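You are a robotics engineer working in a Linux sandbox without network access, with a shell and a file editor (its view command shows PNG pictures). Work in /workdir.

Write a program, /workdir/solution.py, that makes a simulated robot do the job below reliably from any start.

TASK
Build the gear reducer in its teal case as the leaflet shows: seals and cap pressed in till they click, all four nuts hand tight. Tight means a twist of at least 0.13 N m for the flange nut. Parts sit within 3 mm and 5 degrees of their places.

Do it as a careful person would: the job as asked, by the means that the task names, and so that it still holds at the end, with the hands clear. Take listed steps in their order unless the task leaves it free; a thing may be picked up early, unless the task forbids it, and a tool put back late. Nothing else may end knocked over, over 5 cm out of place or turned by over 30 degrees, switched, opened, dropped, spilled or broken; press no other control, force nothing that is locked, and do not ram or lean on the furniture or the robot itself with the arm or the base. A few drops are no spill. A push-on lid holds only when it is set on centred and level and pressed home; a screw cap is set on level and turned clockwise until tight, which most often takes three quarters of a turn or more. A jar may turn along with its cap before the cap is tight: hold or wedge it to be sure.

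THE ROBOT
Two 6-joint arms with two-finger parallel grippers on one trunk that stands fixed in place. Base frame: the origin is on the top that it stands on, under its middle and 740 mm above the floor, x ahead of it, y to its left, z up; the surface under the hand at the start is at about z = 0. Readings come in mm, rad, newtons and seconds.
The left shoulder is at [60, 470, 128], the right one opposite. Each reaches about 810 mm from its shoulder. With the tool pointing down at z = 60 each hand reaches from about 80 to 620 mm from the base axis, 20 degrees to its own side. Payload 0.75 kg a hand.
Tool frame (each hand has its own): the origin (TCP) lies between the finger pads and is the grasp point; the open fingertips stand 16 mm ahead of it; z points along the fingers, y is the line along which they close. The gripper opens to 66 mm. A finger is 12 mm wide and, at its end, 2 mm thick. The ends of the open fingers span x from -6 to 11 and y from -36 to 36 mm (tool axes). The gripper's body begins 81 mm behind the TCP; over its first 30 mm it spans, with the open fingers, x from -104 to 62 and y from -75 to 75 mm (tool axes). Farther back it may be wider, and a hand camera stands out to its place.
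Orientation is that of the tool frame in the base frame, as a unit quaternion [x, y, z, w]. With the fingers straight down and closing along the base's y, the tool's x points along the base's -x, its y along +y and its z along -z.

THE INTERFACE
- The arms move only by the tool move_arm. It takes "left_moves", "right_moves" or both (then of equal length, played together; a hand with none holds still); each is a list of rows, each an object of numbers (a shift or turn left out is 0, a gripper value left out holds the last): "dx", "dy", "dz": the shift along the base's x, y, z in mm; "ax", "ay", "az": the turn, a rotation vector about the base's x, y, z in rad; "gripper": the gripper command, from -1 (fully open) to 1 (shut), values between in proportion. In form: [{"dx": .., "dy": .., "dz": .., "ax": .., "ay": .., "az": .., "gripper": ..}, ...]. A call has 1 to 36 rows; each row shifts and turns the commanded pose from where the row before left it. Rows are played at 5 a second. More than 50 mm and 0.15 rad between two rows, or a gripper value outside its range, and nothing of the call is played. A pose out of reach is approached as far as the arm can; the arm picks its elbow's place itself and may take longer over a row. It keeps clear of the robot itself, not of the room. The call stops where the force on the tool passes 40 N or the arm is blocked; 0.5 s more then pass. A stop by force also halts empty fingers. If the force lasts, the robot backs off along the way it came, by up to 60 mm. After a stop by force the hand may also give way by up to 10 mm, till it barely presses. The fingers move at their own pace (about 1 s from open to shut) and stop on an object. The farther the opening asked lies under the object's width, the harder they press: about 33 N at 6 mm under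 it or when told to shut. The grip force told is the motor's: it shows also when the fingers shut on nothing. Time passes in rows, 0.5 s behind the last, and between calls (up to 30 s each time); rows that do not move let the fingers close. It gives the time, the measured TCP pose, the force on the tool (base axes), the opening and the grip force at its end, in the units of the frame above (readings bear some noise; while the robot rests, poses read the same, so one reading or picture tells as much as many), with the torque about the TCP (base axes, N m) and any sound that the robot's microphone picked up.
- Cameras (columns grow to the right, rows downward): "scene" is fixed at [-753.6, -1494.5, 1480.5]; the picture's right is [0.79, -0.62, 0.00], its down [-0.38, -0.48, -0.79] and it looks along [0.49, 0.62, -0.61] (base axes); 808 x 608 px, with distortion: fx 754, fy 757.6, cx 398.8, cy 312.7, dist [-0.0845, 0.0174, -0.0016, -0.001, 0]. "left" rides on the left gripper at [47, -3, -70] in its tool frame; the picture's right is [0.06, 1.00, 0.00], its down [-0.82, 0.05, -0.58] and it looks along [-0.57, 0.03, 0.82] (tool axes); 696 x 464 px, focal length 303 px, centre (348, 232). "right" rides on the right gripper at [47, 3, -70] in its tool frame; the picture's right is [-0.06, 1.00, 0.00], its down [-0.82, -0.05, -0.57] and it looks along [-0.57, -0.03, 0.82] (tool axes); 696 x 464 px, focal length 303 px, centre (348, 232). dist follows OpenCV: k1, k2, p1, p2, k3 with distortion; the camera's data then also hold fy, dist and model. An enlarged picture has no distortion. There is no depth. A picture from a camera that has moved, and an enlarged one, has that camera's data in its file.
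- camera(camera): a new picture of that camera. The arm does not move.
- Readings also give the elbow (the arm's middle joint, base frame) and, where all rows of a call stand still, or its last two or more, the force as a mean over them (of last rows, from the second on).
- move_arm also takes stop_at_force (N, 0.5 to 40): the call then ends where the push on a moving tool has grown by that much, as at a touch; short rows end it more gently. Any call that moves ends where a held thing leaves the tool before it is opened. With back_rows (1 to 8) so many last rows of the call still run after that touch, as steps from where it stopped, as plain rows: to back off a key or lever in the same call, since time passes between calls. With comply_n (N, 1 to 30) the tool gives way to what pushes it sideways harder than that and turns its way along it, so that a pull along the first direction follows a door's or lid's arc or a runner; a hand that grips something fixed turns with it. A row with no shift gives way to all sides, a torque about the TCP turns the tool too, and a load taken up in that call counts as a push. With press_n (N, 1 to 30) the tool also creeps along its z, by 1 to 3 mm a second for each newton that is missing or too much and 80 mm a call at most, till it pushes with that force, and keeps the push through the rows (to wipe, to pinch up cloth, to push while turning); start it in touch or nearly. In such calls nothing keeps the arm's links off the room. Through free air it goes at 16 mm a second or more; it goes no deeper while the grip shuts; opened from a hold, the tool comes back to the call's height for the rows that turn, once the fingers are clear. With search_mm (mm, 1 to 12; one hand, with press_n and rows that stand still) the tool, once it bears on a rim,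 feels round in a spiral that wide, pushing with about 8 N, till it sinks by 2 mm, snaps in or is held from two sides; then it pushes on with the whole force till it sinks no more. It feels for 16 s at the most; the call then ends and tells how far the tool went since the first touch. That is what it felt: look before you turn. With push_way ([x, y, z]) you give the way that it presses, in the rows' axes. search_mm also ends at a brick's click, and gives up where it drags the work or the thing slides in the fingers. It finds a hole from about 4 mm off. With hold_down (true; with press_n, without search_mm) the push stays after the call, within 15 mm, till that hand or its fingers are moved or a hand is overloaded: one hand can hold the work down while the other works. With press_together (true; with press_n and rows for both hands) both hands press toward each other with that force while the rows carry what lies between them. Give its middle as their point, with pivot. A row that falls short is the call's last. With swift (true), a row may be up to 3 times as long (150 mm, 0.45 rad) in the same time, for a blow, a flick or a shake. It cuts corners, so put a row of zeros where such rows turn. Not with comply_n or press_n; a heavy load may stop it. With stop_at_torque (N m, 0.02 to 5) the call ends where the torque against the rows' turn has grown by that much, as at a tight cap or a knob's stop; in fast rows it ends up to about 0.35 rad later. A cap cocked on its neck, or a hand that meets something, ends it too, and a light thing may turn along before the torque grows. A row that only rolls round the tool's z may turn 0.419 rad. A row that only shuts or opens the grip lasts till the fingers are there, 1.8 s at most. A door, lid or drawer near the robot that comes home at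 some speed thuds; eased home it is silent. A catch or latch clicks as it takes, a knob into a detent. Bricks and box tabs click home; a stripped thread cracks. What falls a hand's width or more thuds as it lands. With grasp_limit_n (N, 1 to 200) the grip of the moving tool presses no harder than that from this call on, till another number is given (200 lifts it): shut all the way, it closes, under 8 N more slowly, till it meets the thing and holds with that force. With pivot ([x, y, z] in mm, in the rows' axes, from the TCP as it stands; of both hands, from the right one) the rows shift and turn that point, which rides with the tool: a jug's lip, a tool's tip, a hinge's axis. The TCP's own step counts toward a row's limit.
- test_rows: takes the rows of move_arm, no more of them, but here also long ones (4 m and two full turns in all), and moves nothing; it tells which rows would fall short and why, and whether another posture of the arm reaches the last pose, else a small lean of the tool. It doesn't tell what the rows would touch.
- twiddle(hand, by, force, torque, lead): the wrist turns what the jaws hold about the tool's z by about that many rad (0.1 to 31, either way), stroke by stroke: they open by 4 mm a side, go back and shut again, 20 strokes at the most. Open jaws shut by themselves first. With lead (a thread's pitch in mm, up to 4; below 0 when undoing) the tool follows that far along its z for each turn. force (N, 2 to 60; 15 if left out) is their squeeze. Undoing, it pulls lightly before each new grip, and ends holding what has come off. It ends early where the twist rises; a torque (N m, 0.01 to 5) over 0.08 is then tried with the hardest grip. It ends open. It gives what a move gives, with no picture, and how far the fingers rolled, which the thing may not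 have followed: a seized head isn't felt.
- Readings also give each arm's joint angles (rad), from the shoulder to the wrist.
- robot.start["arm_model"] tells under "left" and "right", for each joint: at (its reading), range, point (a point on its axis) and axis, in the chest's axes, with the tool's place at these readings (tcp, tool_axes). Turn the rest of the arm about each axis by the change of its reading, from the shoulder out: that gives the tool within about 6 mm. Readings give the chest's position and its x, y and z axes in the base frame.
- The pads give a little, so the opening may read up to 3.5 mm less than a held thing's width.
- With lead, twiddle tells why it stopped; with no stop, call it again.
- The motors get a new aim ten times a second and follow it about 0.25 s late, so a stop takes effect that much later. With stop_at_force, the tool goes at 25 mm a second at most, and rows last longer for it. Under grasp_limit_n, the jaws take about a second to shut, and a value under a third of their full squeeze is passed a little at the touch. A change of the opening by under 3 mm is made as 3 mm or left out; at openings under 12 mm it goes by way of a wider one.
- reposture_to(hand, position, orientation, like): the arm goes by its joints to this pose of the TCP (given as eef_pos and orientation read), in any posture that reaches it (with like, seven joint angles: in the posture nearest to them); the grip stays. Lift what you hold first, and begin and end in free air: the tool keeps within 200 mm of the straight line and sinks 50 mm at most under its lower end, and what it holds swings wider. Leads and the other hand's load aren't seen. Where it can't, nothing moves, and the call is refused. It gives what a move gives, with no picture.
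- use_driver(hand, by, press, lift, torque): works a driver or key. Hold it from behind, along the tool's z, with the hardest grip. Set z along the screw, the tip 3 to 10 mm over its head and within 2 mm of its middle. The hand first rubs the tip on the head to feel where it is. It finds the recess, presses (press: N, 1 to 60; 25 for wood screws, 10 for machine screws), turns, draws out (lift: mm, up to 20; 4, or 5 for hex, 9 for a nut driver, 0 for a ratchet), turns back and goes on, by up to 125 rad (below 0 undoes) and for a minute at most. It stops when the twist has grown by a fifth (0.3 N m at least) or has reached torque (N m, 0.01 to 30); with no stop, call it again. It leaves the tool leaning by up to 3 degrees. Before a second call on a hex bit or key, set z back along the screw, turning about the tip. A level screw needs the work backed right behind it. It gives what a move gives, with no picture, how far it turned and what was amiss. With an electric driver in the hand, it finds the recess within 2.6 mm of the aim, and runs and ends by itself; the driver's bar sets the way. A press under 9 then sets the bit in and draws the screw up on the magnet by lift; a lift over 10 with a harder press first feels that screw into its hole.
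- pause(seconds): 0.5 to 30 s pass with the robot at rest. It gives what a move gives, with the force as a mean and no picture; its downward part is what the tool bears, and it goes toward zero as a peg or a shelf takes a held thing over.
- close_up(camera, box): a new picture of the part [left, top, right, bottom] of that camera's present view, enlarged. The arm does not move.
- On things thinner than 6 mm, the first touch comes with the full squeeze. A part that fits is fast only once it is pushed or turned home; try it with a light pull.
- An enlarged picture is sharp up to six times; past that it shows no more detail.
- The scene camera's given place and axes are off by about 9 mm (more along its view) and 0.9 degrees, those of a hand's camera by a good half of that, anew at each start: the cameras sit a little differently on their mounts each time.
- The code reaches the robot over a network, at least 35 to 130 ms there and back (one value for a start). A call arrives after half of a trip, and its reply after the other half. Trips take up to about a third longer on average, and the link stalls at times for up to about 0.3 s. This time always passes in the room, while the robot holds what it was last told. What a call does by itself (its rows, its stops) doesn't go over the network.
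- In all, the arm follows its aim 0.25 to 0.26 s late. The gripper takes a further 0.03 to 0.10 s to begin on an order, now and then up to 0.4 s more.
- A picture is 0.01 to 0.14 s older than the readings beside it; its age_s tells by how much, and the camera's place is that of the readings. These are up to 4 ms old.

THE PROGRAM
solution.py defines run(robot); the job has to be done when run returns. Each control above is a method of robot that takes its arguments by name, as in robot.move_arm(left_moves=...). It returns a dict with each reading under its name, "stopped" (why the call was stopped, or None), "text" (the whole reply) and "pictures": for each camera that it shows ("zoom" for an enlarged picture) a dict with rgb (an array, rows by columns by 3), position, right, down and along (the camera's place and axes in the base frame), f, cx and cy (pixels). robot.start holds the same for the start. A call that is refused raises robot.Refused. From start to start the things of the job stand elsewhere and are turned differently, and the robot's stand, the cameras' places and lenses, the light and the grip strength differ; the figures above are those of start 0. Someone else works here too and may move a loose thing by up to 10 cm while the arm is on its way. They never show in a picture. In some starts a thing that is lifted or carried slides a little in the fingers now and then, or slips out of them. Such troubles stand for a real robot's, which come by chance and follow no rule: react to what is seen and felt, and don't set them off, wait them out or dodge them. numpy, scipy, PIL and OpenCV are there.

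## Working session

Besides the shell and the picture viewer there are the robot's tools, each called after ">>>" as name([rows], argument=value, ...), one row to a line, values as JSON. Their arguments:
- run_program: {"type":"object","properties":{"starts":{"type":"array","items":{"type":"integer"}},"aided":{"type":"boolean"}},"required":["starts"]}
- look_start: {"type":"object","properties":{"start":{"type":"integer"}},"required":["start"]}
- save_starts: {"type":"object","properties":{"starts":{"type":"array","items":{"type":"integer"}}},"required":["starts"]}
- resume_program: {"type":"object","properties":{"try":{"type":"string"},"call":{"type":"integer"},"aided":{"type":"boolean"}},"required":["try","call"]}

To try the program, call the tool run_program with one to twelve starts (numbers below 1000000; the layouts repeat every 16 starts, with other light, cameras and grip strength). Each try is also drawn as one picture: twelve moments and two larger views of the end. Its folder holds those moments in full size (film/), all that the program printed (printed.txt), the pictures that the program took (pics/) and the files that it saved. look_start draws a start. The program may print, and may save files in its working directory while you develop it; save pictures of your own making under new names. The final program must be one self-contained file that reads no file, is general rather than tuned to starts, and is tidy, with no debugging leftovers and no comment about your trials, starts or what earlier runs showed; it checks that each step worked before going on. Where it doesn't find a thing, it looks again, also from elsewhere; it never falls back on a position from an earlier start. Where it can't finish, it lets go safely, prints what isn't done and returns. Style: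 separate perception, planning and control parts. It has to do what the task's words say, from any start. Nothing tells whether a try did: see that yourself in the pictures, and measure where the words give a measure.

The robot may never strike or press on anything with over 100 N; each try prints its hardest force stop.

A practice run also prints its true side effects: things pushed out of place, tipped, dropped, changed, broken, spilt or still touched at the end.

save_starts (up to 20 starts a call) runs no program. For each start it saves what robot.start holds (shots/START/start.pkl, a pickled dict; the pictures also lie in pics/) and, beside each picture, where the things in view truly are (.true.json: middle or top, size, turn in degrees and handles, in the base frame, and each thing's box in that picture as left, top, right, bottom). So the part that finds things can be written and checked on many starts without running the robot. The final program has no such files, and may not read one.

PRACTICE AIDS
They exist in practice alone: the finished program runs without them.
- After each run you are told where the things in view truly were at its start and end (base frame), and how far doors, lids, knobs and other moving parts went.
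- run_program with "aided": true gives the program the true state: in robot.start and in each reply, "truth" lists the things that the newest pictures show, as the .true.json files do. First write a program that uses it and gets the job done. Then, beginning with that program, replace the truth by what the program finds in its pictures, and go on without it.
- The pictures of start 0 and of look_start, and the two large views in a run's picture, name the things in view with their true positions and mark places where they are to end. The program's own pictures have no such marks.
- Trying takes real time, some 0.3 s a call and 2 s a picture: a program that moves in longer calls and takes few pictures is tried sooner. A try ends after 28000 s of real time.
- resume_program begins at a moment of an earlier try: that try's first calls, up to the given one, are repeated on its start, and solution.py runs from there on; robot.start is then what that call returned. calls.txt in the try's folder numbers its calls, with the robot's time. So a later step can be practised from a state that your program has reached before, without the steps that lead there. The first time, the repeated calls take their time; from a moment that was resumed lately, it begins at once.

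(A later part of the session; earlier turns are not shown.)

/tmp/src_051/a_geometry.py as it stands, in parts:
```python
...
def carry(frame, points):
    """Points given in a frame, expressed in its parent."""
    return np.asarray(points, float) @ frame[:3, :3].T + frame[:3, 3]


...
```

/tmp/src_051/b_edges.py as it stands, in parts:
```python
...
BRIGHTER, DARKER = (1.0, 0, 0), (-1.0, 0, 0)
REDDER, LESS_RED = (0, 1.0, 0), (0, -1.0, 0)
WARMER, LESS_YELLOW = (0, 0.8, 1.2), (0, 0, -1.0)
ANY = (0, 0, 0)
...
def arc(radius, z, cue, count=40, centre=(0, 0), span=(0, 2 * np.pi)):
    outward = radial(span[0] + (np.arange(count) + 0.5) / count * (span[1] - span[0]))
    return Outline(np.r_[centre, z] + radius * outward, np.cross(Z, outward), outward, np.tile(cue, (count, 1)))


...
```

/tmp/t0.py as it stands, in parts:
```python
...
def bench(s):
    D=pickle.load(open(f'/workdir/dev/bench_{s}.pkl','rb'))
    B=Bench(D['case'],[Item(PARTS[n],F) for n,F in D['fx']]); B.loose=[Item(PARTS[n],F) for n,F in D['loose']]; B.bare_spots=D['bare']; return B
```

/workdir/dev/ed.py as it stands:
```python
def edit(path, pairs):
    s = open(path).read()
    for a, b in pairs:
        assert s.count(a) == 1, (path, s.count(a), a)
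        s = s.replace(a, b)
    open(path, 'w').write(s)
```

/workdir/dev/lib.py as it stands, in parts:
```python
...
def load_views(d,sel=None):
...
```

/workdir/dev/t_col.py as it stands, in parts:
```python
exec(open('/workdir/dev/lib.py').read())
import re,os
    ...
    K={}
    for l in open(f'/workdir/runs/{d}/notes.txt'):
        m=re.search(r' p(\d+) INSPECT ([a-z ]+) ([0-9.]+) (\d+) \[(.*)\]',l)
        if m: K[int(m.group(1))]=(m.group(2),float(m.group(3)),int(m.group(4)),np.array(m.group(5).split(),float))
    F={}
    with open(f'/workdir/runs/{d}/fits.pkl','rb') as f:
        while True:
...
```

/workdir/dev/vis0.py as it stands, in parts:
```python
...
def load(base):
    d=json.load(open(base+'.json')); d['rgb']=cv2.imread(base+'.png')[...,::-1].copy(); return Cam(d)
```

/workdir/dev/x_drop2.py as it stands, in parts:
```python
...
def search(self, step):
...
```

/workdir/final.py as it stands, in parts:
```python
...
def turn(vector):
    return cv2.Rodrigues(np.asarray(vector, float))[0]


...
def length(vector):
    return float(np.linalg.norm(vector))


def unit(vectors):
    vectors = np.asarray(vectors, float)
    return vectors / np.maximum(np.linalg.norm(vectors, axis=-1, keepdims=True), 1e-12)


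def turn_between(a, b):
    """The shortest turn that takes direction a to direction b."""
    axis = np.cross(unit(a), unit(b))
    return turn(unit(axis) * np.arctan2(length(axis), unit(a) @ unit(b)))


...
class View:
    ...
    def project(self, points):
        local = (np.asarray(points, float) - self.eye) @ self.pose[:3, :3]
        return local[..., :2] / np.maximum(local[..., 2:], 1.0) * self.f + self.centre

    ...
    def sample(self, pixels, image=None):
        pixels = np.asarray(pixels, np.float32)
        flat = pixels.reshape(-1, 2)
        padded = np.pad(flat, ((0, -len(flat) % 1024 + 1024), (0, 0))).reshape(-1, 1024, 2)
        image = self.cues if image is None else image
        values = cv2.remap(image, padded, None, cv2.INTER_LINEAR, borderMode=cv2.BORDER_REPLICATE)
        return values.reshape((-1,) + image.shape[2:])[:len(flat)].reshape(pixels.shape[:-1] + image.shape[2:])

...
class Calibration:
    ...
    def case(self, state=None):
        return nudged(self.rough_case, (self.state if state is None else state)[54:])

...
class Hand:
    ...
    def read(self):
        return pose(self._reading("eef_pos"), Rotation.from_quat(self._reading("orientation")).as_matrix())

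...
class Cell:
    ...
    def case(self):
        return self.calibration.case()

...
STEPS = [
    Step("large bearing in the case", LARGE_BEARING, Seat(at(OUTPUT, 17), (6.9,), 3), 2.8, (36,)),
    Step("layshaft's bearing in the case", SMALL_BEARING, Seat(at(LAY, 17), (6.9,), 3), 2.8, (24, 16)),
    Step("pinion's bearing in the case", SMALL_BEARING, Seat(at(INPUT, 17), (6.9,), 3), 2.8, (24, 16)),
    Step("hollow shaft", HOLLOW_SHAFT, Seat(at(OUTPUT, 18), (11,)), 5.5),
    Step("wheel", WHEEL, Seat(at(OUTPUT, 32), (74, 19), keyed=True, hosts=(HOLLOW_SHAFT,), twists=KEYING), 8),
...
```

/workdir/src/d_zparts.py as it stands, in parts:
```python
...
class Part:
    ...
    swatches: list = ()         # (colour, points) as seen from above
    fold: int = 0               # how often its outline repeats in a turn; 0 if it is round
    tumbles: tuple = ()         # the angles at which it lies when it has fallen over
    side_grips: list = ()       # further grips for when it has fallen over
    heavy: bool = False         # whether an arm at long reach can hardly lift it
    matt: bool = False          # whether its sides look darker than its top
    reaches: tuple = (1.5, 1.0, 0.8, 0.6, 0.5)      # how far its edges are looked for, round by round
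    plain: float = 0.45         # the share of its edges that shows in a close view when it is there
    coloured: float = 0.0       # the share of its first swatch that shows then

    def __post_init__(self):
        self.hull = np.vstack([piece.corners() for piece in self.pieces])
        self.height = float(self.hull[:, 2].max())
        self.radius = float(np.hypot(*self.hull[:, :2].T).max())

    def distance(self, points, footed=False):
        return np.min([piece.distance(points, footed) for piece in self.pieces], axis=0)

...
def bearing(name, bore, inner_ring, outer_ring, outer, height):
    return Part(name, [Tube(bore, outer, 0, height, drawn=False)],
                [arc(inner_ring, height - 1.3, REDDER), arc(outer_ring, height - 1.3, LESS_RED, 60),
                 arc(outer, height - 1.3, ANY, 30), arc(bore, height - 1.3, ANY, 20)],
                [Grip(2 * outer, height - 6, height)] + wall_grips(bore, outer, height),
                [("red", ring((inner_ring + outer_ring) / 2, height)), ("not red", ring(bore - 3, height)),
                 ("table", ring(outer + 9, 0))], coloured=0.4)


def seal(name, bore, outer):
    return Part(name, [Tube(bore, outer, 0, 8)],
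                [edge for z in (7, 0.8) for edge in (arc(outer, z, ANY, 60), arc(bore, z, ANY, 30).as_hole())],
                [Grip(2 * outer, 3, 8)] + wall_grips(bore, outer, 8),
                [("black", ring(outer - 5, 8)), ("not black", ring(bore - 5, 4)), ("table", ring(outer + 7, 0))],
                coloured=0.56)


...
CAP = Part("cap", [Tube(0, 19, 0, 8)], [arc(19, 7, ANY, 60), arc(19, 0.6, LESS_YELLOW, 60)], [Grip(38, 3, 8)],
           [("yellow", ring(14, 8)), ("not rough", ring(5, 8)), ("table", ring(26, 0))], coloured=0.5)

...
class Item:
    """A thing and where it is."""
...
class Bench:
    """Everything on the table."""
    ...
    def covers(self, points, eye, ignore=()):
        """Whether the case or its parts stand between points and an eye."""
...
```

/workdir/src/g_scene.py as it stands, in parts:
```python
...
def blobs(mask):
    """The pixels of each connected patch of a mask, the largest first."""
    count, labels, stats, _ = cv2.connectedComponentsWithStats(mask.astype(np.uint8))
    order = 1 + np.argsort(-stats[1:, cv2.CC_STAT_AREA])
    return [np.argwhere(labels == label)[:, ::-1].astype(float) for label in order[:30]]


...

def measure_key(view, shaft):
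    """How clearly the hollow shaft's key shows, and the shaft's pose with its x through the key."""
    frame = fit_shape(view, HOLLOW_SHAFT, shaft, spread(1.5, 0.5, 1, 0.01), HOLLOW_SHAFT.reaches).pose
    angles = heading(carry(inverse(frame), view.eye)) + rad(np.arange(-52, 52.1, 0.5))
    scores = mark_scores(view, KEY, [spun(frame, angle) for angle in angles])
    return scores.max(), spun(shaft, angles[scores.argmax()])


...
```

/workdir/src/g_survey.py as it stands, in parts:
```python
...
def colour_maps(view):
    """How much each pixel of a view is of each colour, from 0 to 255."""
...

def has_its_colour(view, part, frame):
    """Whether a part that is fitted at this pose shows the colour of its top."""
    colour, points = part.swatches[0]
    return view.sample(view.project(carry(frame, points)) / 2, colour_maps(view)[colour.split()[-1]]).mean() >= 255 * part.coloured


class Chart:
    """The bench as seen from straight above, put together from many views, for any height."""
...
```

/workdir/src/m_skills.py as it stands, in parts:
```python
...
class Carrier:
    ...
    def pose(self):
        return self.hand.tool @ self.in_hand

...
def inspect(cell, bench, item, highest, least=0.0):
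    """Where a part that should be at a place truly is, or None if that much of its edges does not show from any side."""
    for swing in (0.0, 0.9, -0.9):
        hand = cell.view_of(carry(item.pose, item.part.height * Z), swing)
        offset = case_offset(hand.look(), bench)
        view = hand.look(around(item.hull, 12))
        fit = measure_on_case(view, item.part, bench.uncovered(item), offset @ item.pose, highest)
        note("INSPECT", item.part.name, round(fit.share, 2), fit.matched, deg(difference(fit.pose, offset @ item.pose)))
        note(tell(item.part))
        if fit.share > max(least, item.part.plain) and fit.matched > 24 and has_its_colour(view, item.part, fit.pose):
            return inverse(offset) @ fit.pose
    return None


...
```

```bash
cd /workdir; R=$(grep -l "INSPECT .* seal" runs/0[34]*/notes.txt runs/050*/notes.txt | cut -d/ -f2); echo $R; P='seal|cap' timeout 500 python dev/t_col.py $R | awk '{print $NF, $0}' | sort -n | head -24;  python - <<'EOF'
import pickle,numpy as np
out=pickle.load(open('/tmp/col.pkl','rb'))
print(len([o for o in out if 'seal' in o[3]]))
print(sorted((round(float(o[9].mean()),2),o[4],o[0],o[1]) for o in out if 'bearing' in o[3] and o[4]>0.45)[:12])
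print(sorted((o[5],o[3],o[4],o[0],o[1]) for o in out if o[4]>0.45)[:8])
EOF
```

```text
043_start16 043_start18 043_start19 043_start22 043_start29 045_start32 045_start33 045_start39 045_start43 045_start44 045_start46 048_start36 048_start46 048_start47 048_start48 048_start49 048_start50 048_start51 048_start56 050_start38 050_start53 050_start54 050_start55 050_start58 050_start59 050_start60 050_start61 050_start67
0.0 043 22 254 small seal 0.73 77 [ 0. -0.  3.] [3.92 0.04 0.08] [-0.55  0.17  0.34] 0.0
0.0 045 46 288 large seal 0.0 0 [0. 0. 0.] [5.02 0.1  0.28] [-0.09  0.13  0.35] 0.0
0.0 045 46 331 large seal 0.0 0 [0. 0. 0.] [5.25 0.07 0.22] [0.   0.13 0.32] 0.0
0.0 048 56 182 small seal 0.79 71 [0. 0. 3.] [3.99 0.22 0.17] [-0.6   0.15  0.34] 0.0
0.05 045 46 333 large seal 0.64 75 [0. 0. 2.] [4.56 0.28 0.05] [-0.36  0.31  0.13] 0.05
0.27 045 46 295 large seal 0.66 70 [-0. -0. -2.] [ 4.55 -0.01  0.03] [-0.53  0.02  0.11] 0.27
0.38 045 46 290 large seal 0.93 14 [ 0. -0. -0.] [ 4.47 -0.44 -0.09] [-0.59 -0.41 -0.03] 0.38
0.38 045 46 298 large seal 0.69 71 [-7. -3. 11.] [4.18 0.25 0.09] [-0.92  0.28  0.17] 0.38
0.51 045 46 292 large seal 0.78 38 [ 0. -0.  0.] [ 4.19 -0.02  0.05] [-0.84  0.    0.11] 0.51
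0.56 045 46 337 large seal 0.0 0 [0. 0. 0.] [4.12 0.03 0.07] [-0.78  0.03  0.07] 0.56
0.66 045 46 335 large seal 0.0 0 [0. 0. 0.] [3.56 0.04 0.06] [-1.65  0.09  0.15] 0.66
0.71 050 38 212 small seal 0.73 80 [-1.  1.  7.] [ 4.05 -0.12 -0.02] [-0.92  0.02  0.07] 0.71
0.75 043 16 255 small seal 0.8 72 [ 0. -0.  3.] [ 4.02 -0.02  0.  ] [-1.04  0.02  0.08] 0.75
0.75 045 32 214 small seal 0.76 70 [-0.  0.  3.] [3.96 0.04 0.02] [-1.05  0.05  0.07] 0.75
0.75 045 39 192 small seal 0.82 75 [0. 1. 2.] [4.14 0.01 0.04] [-0.94  0.02  0.07] 0.75
0.75 048 48 192 small seal 0.87 78 [-0.  0.  3.] [3.9  0.01 0.02] [-1.02  0.01  0.08] 0.75
0.77 048 47 206 small seal 0.79 93 [ 1. -0.  7.] [3.86 0.02 0.08] [-0.93  0.03  0.08] 0.77
0.77 050 59 202 small seal 0.76 71 [ 0. -0.  3.] [4.05 0.02 0.02] [-0.97  0.05  0.07] 0.77
0.78 045 46 214 small seal 0.76 87 [-0.  0.  3.] [ 3.91 -0.    0.02] [-0.98  0.02  0.06] 0.78
0.79 048 46 246 small seal 0.76 74 [-0. -0.  3.] [3.98 0.02 0.02] [-0.92  0.02  0.02] 0.79
0.79 050 53 183 small seal 0.77 73 [ 0. -0.  3.] [4.01 0.03 0.02] [-0.92  0.04  0.06] 0.79
0.81 045 43 199 small seal 0.81 74 [-0.  0.  3.] [ 3.99 -0.08 -0.01] [-1.    0.02  0.09] 0.81
0.82 050 58 230 small seal 0.75 89 [0. 1. 4.] [ 3.98 -0.03  0.  ] [-1.    0.02  0.06] 0.82
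0.82 050 61 304 small seal 0.78 82 [-1.  1.  7.] [3.94 0.04 0.02] [-0.98  0.04  0.05] 0.82
65
[(0.0, 0.77, '045_start43', 80), (0.45, 0.78, '050_start55', 54), (0.48, 0.85, '050_start55', 63), (0.69, 0.67, '050_start38', 203), (0.75, 0.63, '045_start44', 154), (0.75, 0.65, '045_start33', 156), (0.75, 0.65, '050_start54', 208), (0.75, 0.66, '043_start22', 244), (0.75, 0.67, '050_start53', 174), (0.75, 0.67, '050_start61', 295), (0.75, 0.68, '043_start19', 291), (0.75, 0.68, '043_start29', 225)]
[(14, 'large seal', 0.93, '045_start46', 290), (38, 'large seal', 0.78, '045_start46', 292), (49, 'nut', 0.58, '043_start16', 370), (50, 'nut', 0.58, '043_start16', 376), (51, 'nut', 0.59, '043_start19', 443), (52, 'nut', 0.57, '043_start29', 285), (52, 'sleeve', 0.74, '048_start51', 107), (54, 'nut', 0.64, '043_start19', 516)]
```

```bash
cd /workdir; sed -e 's/out.append((d,n,v.e\[.tag.\],\*K\[n\],np.median(raw,0),np.median(c,0),m))/out.append((d,n,v.e["tag"],*K[n],np.sort(raw[:,0]),np.percentile(v.cues[...,0][v.hidden==0],[25,50,75,95]),m))/' -e 's/if m: K\[/if m and "seal" in m.group(2): K[/' dev/t_col.py > dev/t_col2.py; R=$(grep -l "INSPECT .* seal" runs/0[345]*/notes.txt | cut -d/ -f2); P=zzz timeout 550 python dev/t_col2.py $R;  python - <<'EOF'
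import pickle,numpy as np
np.set_printoptions(precision=2,suppress=True,linewidth=200)
out=[o for o in pickle.load(open('/tmp/col.pkl','rb')) if o[4]>0.45]
L=sorted(out,key=lambda o:-(o[7][7]-o[8][2]))
for o in L[:22]: print(o[0],o[1],o[3],o[4],o[5],o[7][[0,3,6,7,8,11]],o[8],round(o[7][7]-o[8][2],2))
print(len(L))
EOF
```

```text
Traceback (most recent call last):
  File "/workdir/dev/t_col2.py", line 21, in <module>
    out.append((d,n,v.e["tag"],*K[n],np.sort(raw[:,0]),np.percentile(v.cues[...,0][v.hidden==0],[25,50,75,95]),m))
                                                       ~~~~~~~~~~~~~^^^^^^^^^^^^^^^^^^^^^^^^^^^^^^^^^^^^^^^^^^
IndexError: index -1 is out of bounds for axis 0 with size 0
Traceback (most recent call last):
  File "<stdin>", line 4, in <module>
  File "<stdin>", line 4, in <lambda>
IndexError: index 7 is out of bounds for axis 0 with size 3
```

```bash
cd /workdir; sed -i 's/v.cues\[...,0\]\[v.hidden==0\]/v.cues[...,0]/' dev/t_col2.py; R=$(grep -l "INSPECT .* seal" runs/0[345]*/notes.txt | cut -d/ -f2); P=zzz timeout 550 python dev/t_col2.py $R;  python - <<'EOF'
import pickle,numpy as np
np.set_printoptions(precision=2,suppress=True,linewidth=200)
out=[o for o in pickle.load(open('/tmp/col.pkl','rb')) if o[4]>0.45]
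L=sorted(out,key=lambda o:-(o[7][7]-o[8][2]))
for o in L[:22]: print(o[0],o[1],o[3],o[4],o[5],o[7][[0,3,6,7,8,11]],o[8],round(o[7][7]-o[8][2],2))
print(len(L))
EOF
```

```text
054_start1009 373 large seal 0.71 80 [3.85 4.08 4.26 4.77 4.83 5.01] [3.89 4.28 4.44 4.97] 0.32
054_start1009 382 large seal 0.73 83 [3.91 4.07 4.35 4.69 4.72 5.09] [3.9  4.28 4.44 4.98] 0.25
045_start46 333 large seal 0.64 75 [4.27 4.43 4.57 4.59 4.64 5.58] [4.46 4.65 4.77 5.17] -0.19
054_start1009 379 large seal 0.61 70 [3.82 3.96 4.03 4.04 4.6  4.97] [3.8  4.19 4.36 4.91] -0.32
045_start46 295 large seal 0.66 70 [4.12 4.2  4.66 4.67 4.69 4.96] [4.33 4.63 5.02 5.28] -0.35
054_start1009 376 large seal 0.62 70 [3.17 3.87 3.99 4.   4.72 5.13] [3.81 4.19 4.36 4.89] -0.35
045_start46 290 large seal 0.93 14 [3.26 4.08 4.47 4.61 4.67 4.83] [4.31 4.59 5.04 5.33] -0.43
045_start39 192 small seal 0.82 75 [3.33 3.95 4.15 4.16 4.18 5.36] [3.81 4.4  4.6  5.1 ] -0.44
043_start19 397 small seal 0.78 72 [3.06 3.71 3.98 3.99 3.99 5.22] [3.69 4.19 4.44 5.03] -0.45
048_start49 278 small seal 0.8 72 [3.32 3.85 4.04 4.06 4.06 5.31] [3.78 4.26 4.52 5.01] -0.46
048_start56 182 small seal 0.79 71 [3.25 3.9  4.01 4.07 4.1  5.29] [3.77 4.31 4.55 5.08] -0.47
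045_start43 199 small seal 0.81 74 [3.36 3.83 4.01 4.03 4.03 5.34] [3.8  4.26 4.5  5.  ] -0.48
050_start38 212 small seal 0.73 80 [3.53 3.91 4.07 4.13 4.14 5.43] [3.99 4.41 4.62 4.94] -0.48
051_start1013 201 small seal 0.71 84 [3.54 3.78 4.05 4.09 4.1  5.22] [3.99 4.32 4.58 5.1 ] -0.49
050_start61 304 small seal 0.78 82 [3.35 3.71 3.94 3.97 3.97 5.22] [3.85 4.19 4.45 4.88] -0.49
051_start1014 221 small seal 0.69 81 [3.22 3.72 3.89 3.91 3.92 5.29] [3.75 4.16 4.4  4.81] -0.49
043_start16 255 small seal 0.8 72 [3.38 3.88 4.07 4.09 4.09 5.3 ] [3.84 4.3  4.57 5.09] -0.49
050_start59 202 small seal 0.76 71 [3.45 3.86 4.06 4.06 4.08 5.31] [3.82 4.31 4.55 5.14] -0.49
045_start46 214 small seal 0.76 87 [3.16 3.79 3.91 3.93 3.94 5.18] [3.78 4.16 4.42 4.88] -0.49
048_start48 192 small seal 0.87 78 [3.22 3.75 3.91 3.97 4.   5.2 ] [3.74 4.25 4.46 5.1 ] -0.49
051_start1008 219 small seal 0.75 68 [3.25 3.79 3.95 3.95 3.97 5.17] [3.69 4.18 4.45 5.05] -0.5
045_start44 210 small seal 0.75 68 [3.38 3.85 4.04 4.06 4.06 5.23] [3.8  4.28 4.56 5.11] -0.5
81
```

```bash
cd /workdir; python - <<'EOF'
exec(open('/workdir/dev/ed.py').read())
edit('src/d_zparts.py',[
('''    coloured: float = 0.0       # the share of its first swatch that shows then
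''','''    tone: tuple = ()            # if its seat looks much like it: weights on the cues, and the least that its top gives
'''),
(''', coloured=0.4)''',''')'''),
('''coloured=0.56)''','''tone=(DARKER, -4.35))'''),
(''', coloured=0.5)''',''', tone=(YELLOWER, 0.65))'''),
])
edit('src/b_edges.py',[('WARMER, LESS_YELLOW = (0, 0.8, 1.2), (0, 0, -1.0)','YELLOWER, LESS_YELLOW = (0, 0, 1.0), (0, 0, -1.0)\nWARMER = (0, 0.8, 1.2)')])
edit('src/g_survey.py',[
('''def has_its_colour(view, part, frame):
    """Whether a part that is fitted at this pose shows the colour of its top."""
    colour, points = part.swatches[0]
    return view.sample(view.project(carry(frame, points)) / 2, colour_maps(view)[colour.split()[-1]]).mean() >= 255 * part.coloured


''',''),
])
edit('src/g_scene.py',[
('''    count, labels, stats, _ = cv2''','''    _, labels, stats, _ = cv2'''),
('''def measure_key(''','''def share_in_tone(view, bench, item, frame):
    """How much of a part's top, where nothing covers it, has the part's tone if it stands at this pose."""
    if not item.part.tone:
        return 1.0
    weights, least = item.part.tone
    top = carry(frame, arc(item.part.radius - 5, item.part.height, ANY).points)
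    top = top[~bench.covers(top, view.eye, ignore=[item])]
    return (view.sample(view.project(top)) @ weights > least).sum() / max(1, len(top))


def measure_key('''),
])
edit('src/m_skills.py',[
('''has_its_colour(view, item.part, fit.pose):''','''share_in_tone(view, bench, item, fit.pose) > 0.77:'''),
])
EOF
grep -n "turn_between" -A8 src/a_geometry.py | head -14
cat > dev/t_col3.py <<'EOF'
exec(open('/workdir/dev/lib.py').read())
import re,os
names=[s.name for s in STEPS]
out=[]
for d in sys.argv[1:]:
    K={}
    for l in open(f'/workdir/runs/{d}/notes.txt'):
        m=re.search(r' p(\d+) INSPECT ([a-z]+ seal|cap) ([0-9.]+) (\d+) \[(.*)\]',l)
        if m and float(m.group(3))>0.45: K[int(m.group(1))]=(m.group(2),float(m.group(3)),int(m.group(4)),np.array(m.group(5).split(),float))
    F={}
    with open(f'/workdir/runs/{d}/fits.pkl','rb') as f:
        while True:
            try: n,name,matched,share,T,pts=pickle.load(f)
            except EOFError: break
            if n in K and matched==K[n][2] and abs(share-K[n][1])<0.006: F[n]=T
    for v in load_views(d,lambda e:e['n'] in F):
        n=v.e['n']; k=names.index(v.e['tag']); case=v.e['case']
        B=Bench(case,[]); B.fitted=[Item(s.part,case@s.seat.pose) for s in STEPS[:k+1]]; it=B.fitted[-1]
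        out.append((round(share_in_tone(v,B,it,F[n]),2),d,n,*K[n][:3]))
for o in sorted(out)[:22]: print(o)
print(len(out))
EOF
R=$(grep -l "INSPECT .* seal" runs/0[345]*/notes.txt | cut -d/ -f2); timeout 550 python dev/t_col3.py $R
```

```text
84:def turn_between(a, b):
85-    """The shortest turn that takes direction a to direction b."""
86-    axis = np.cross(unit(a), unit(b))
87-    return turn(unit(axis) * np.arctan2(length(axis), unit(a) @ unit(b)))
88-
89-
90-def lean_of(frame):
91-    """The angle between a frame's z and the vertical."""
92-    return float(np.arccos(np.clip(frame[2, 2], -1, 1)))
(np.float64(0.2), '045_start46', 333, 'large seal', 0.64, 75)
(np.float64(0.35), '045_start46', 290, 'large seal', 0.93, 14)
(np.float64(0.42), '045_start46', 295, 'large seal', 0.66, 70)
(np.float64(0.57), '054_start1009', 373, 'large seal', 0.71, 80)
(np.float64(0.57), '054_start1009', 382, 'large seal', 0.73, 83)
(np.float64(0.6), '054_start1009', 379, 'large seal', 0.61, 70)
(np.float64(0.7), '054_start1009', 376, 'large seal', 0.62, 70)
(np.float64(0.72), '045_start46', 292, 'large seal', 0.78, 38)
(np.float64(0.72), '045_start46', 298, 'large seal', 0.69, 71)
(np.float64(0.88), '050_start54', 217, 'small seal', 0.76, 79)
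(np.float64(0.94), '048_start46', 246, 'small seal', 0.76, 74)
(np.float64(0.94), '048_start47', 206, 'small seal', 0.79, 93)
(np.float64(0.97), '043_start22', 254, 'small seal', 0.73, 77)
(np.float64(0.97), '045_start39', 192, 'small seal', 0.82, 75)
(np.float64(0.97), '045_start44', 210, 'small seal', 0.75, 68)
(np.float64(0.97), '048_start50', 189, 'small seal', 0.76, 81)
(np.float64(0.97), '050_start38', 212, 'small seal', 0.73, 80)
(np.float64(0.97), '050_start53', 183, 'small seal', 0.77, 73)
(np.float64(0.97), '050_start54', 222, 'small seal', 0.76, 85)
(np.float64(0.97), '050_start58', 230, 'small seal', 0.75, 89)
(np.float64(0.97), '051_start1011', 241, 'small seal', 0.82, 72)
(np.float64(0.97), '051_start1013', 201, 'small seal', 0.71, 84)
117
```

```bash
cd /workdir; python - <<'EOF'
exec(open('/workdir/dev/ed.py').read())
edit('src/m_skills.py',[('fit.pose) > 0.77:','fit.pose) > 0.8:')])
edit('src/a_geometry.py',[('''def turn_between(a, b):
    """The shortest turn that takes direction a to direction b."""
    axis = np.cross(unit(a), unit(b))
    return turn(unit(axis) * np.arctan2(length(axis), unit(a) @ unit(b)))


''','')])
EOF
python dev/final.py; cp -r src /tmp/src_056; dev/b.sh; tail -5 solution.py; grep -c "x_drop\|forced" solution.py; free -m
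```

```text
attrs never read set()
undefined set()
2892 lines; longest 152
3009 solution.py
    except Exception:
        note('CRASH', traceback.format_exc()); print('crash', job.todo[0].name)
    else: note('BUILT'); print('built')
    pickle.dump((job.cell.calibration.state, job.cell.calibration.covariance, job.cell.calibration.rough_case), open('cal.pkl', 'wb'))
    job.stand_clear()
0
               total        used        free      shared  buff/cache   available
Mem:            3984         419        2043          13        1800        3564
Swap:              0           0           0
```

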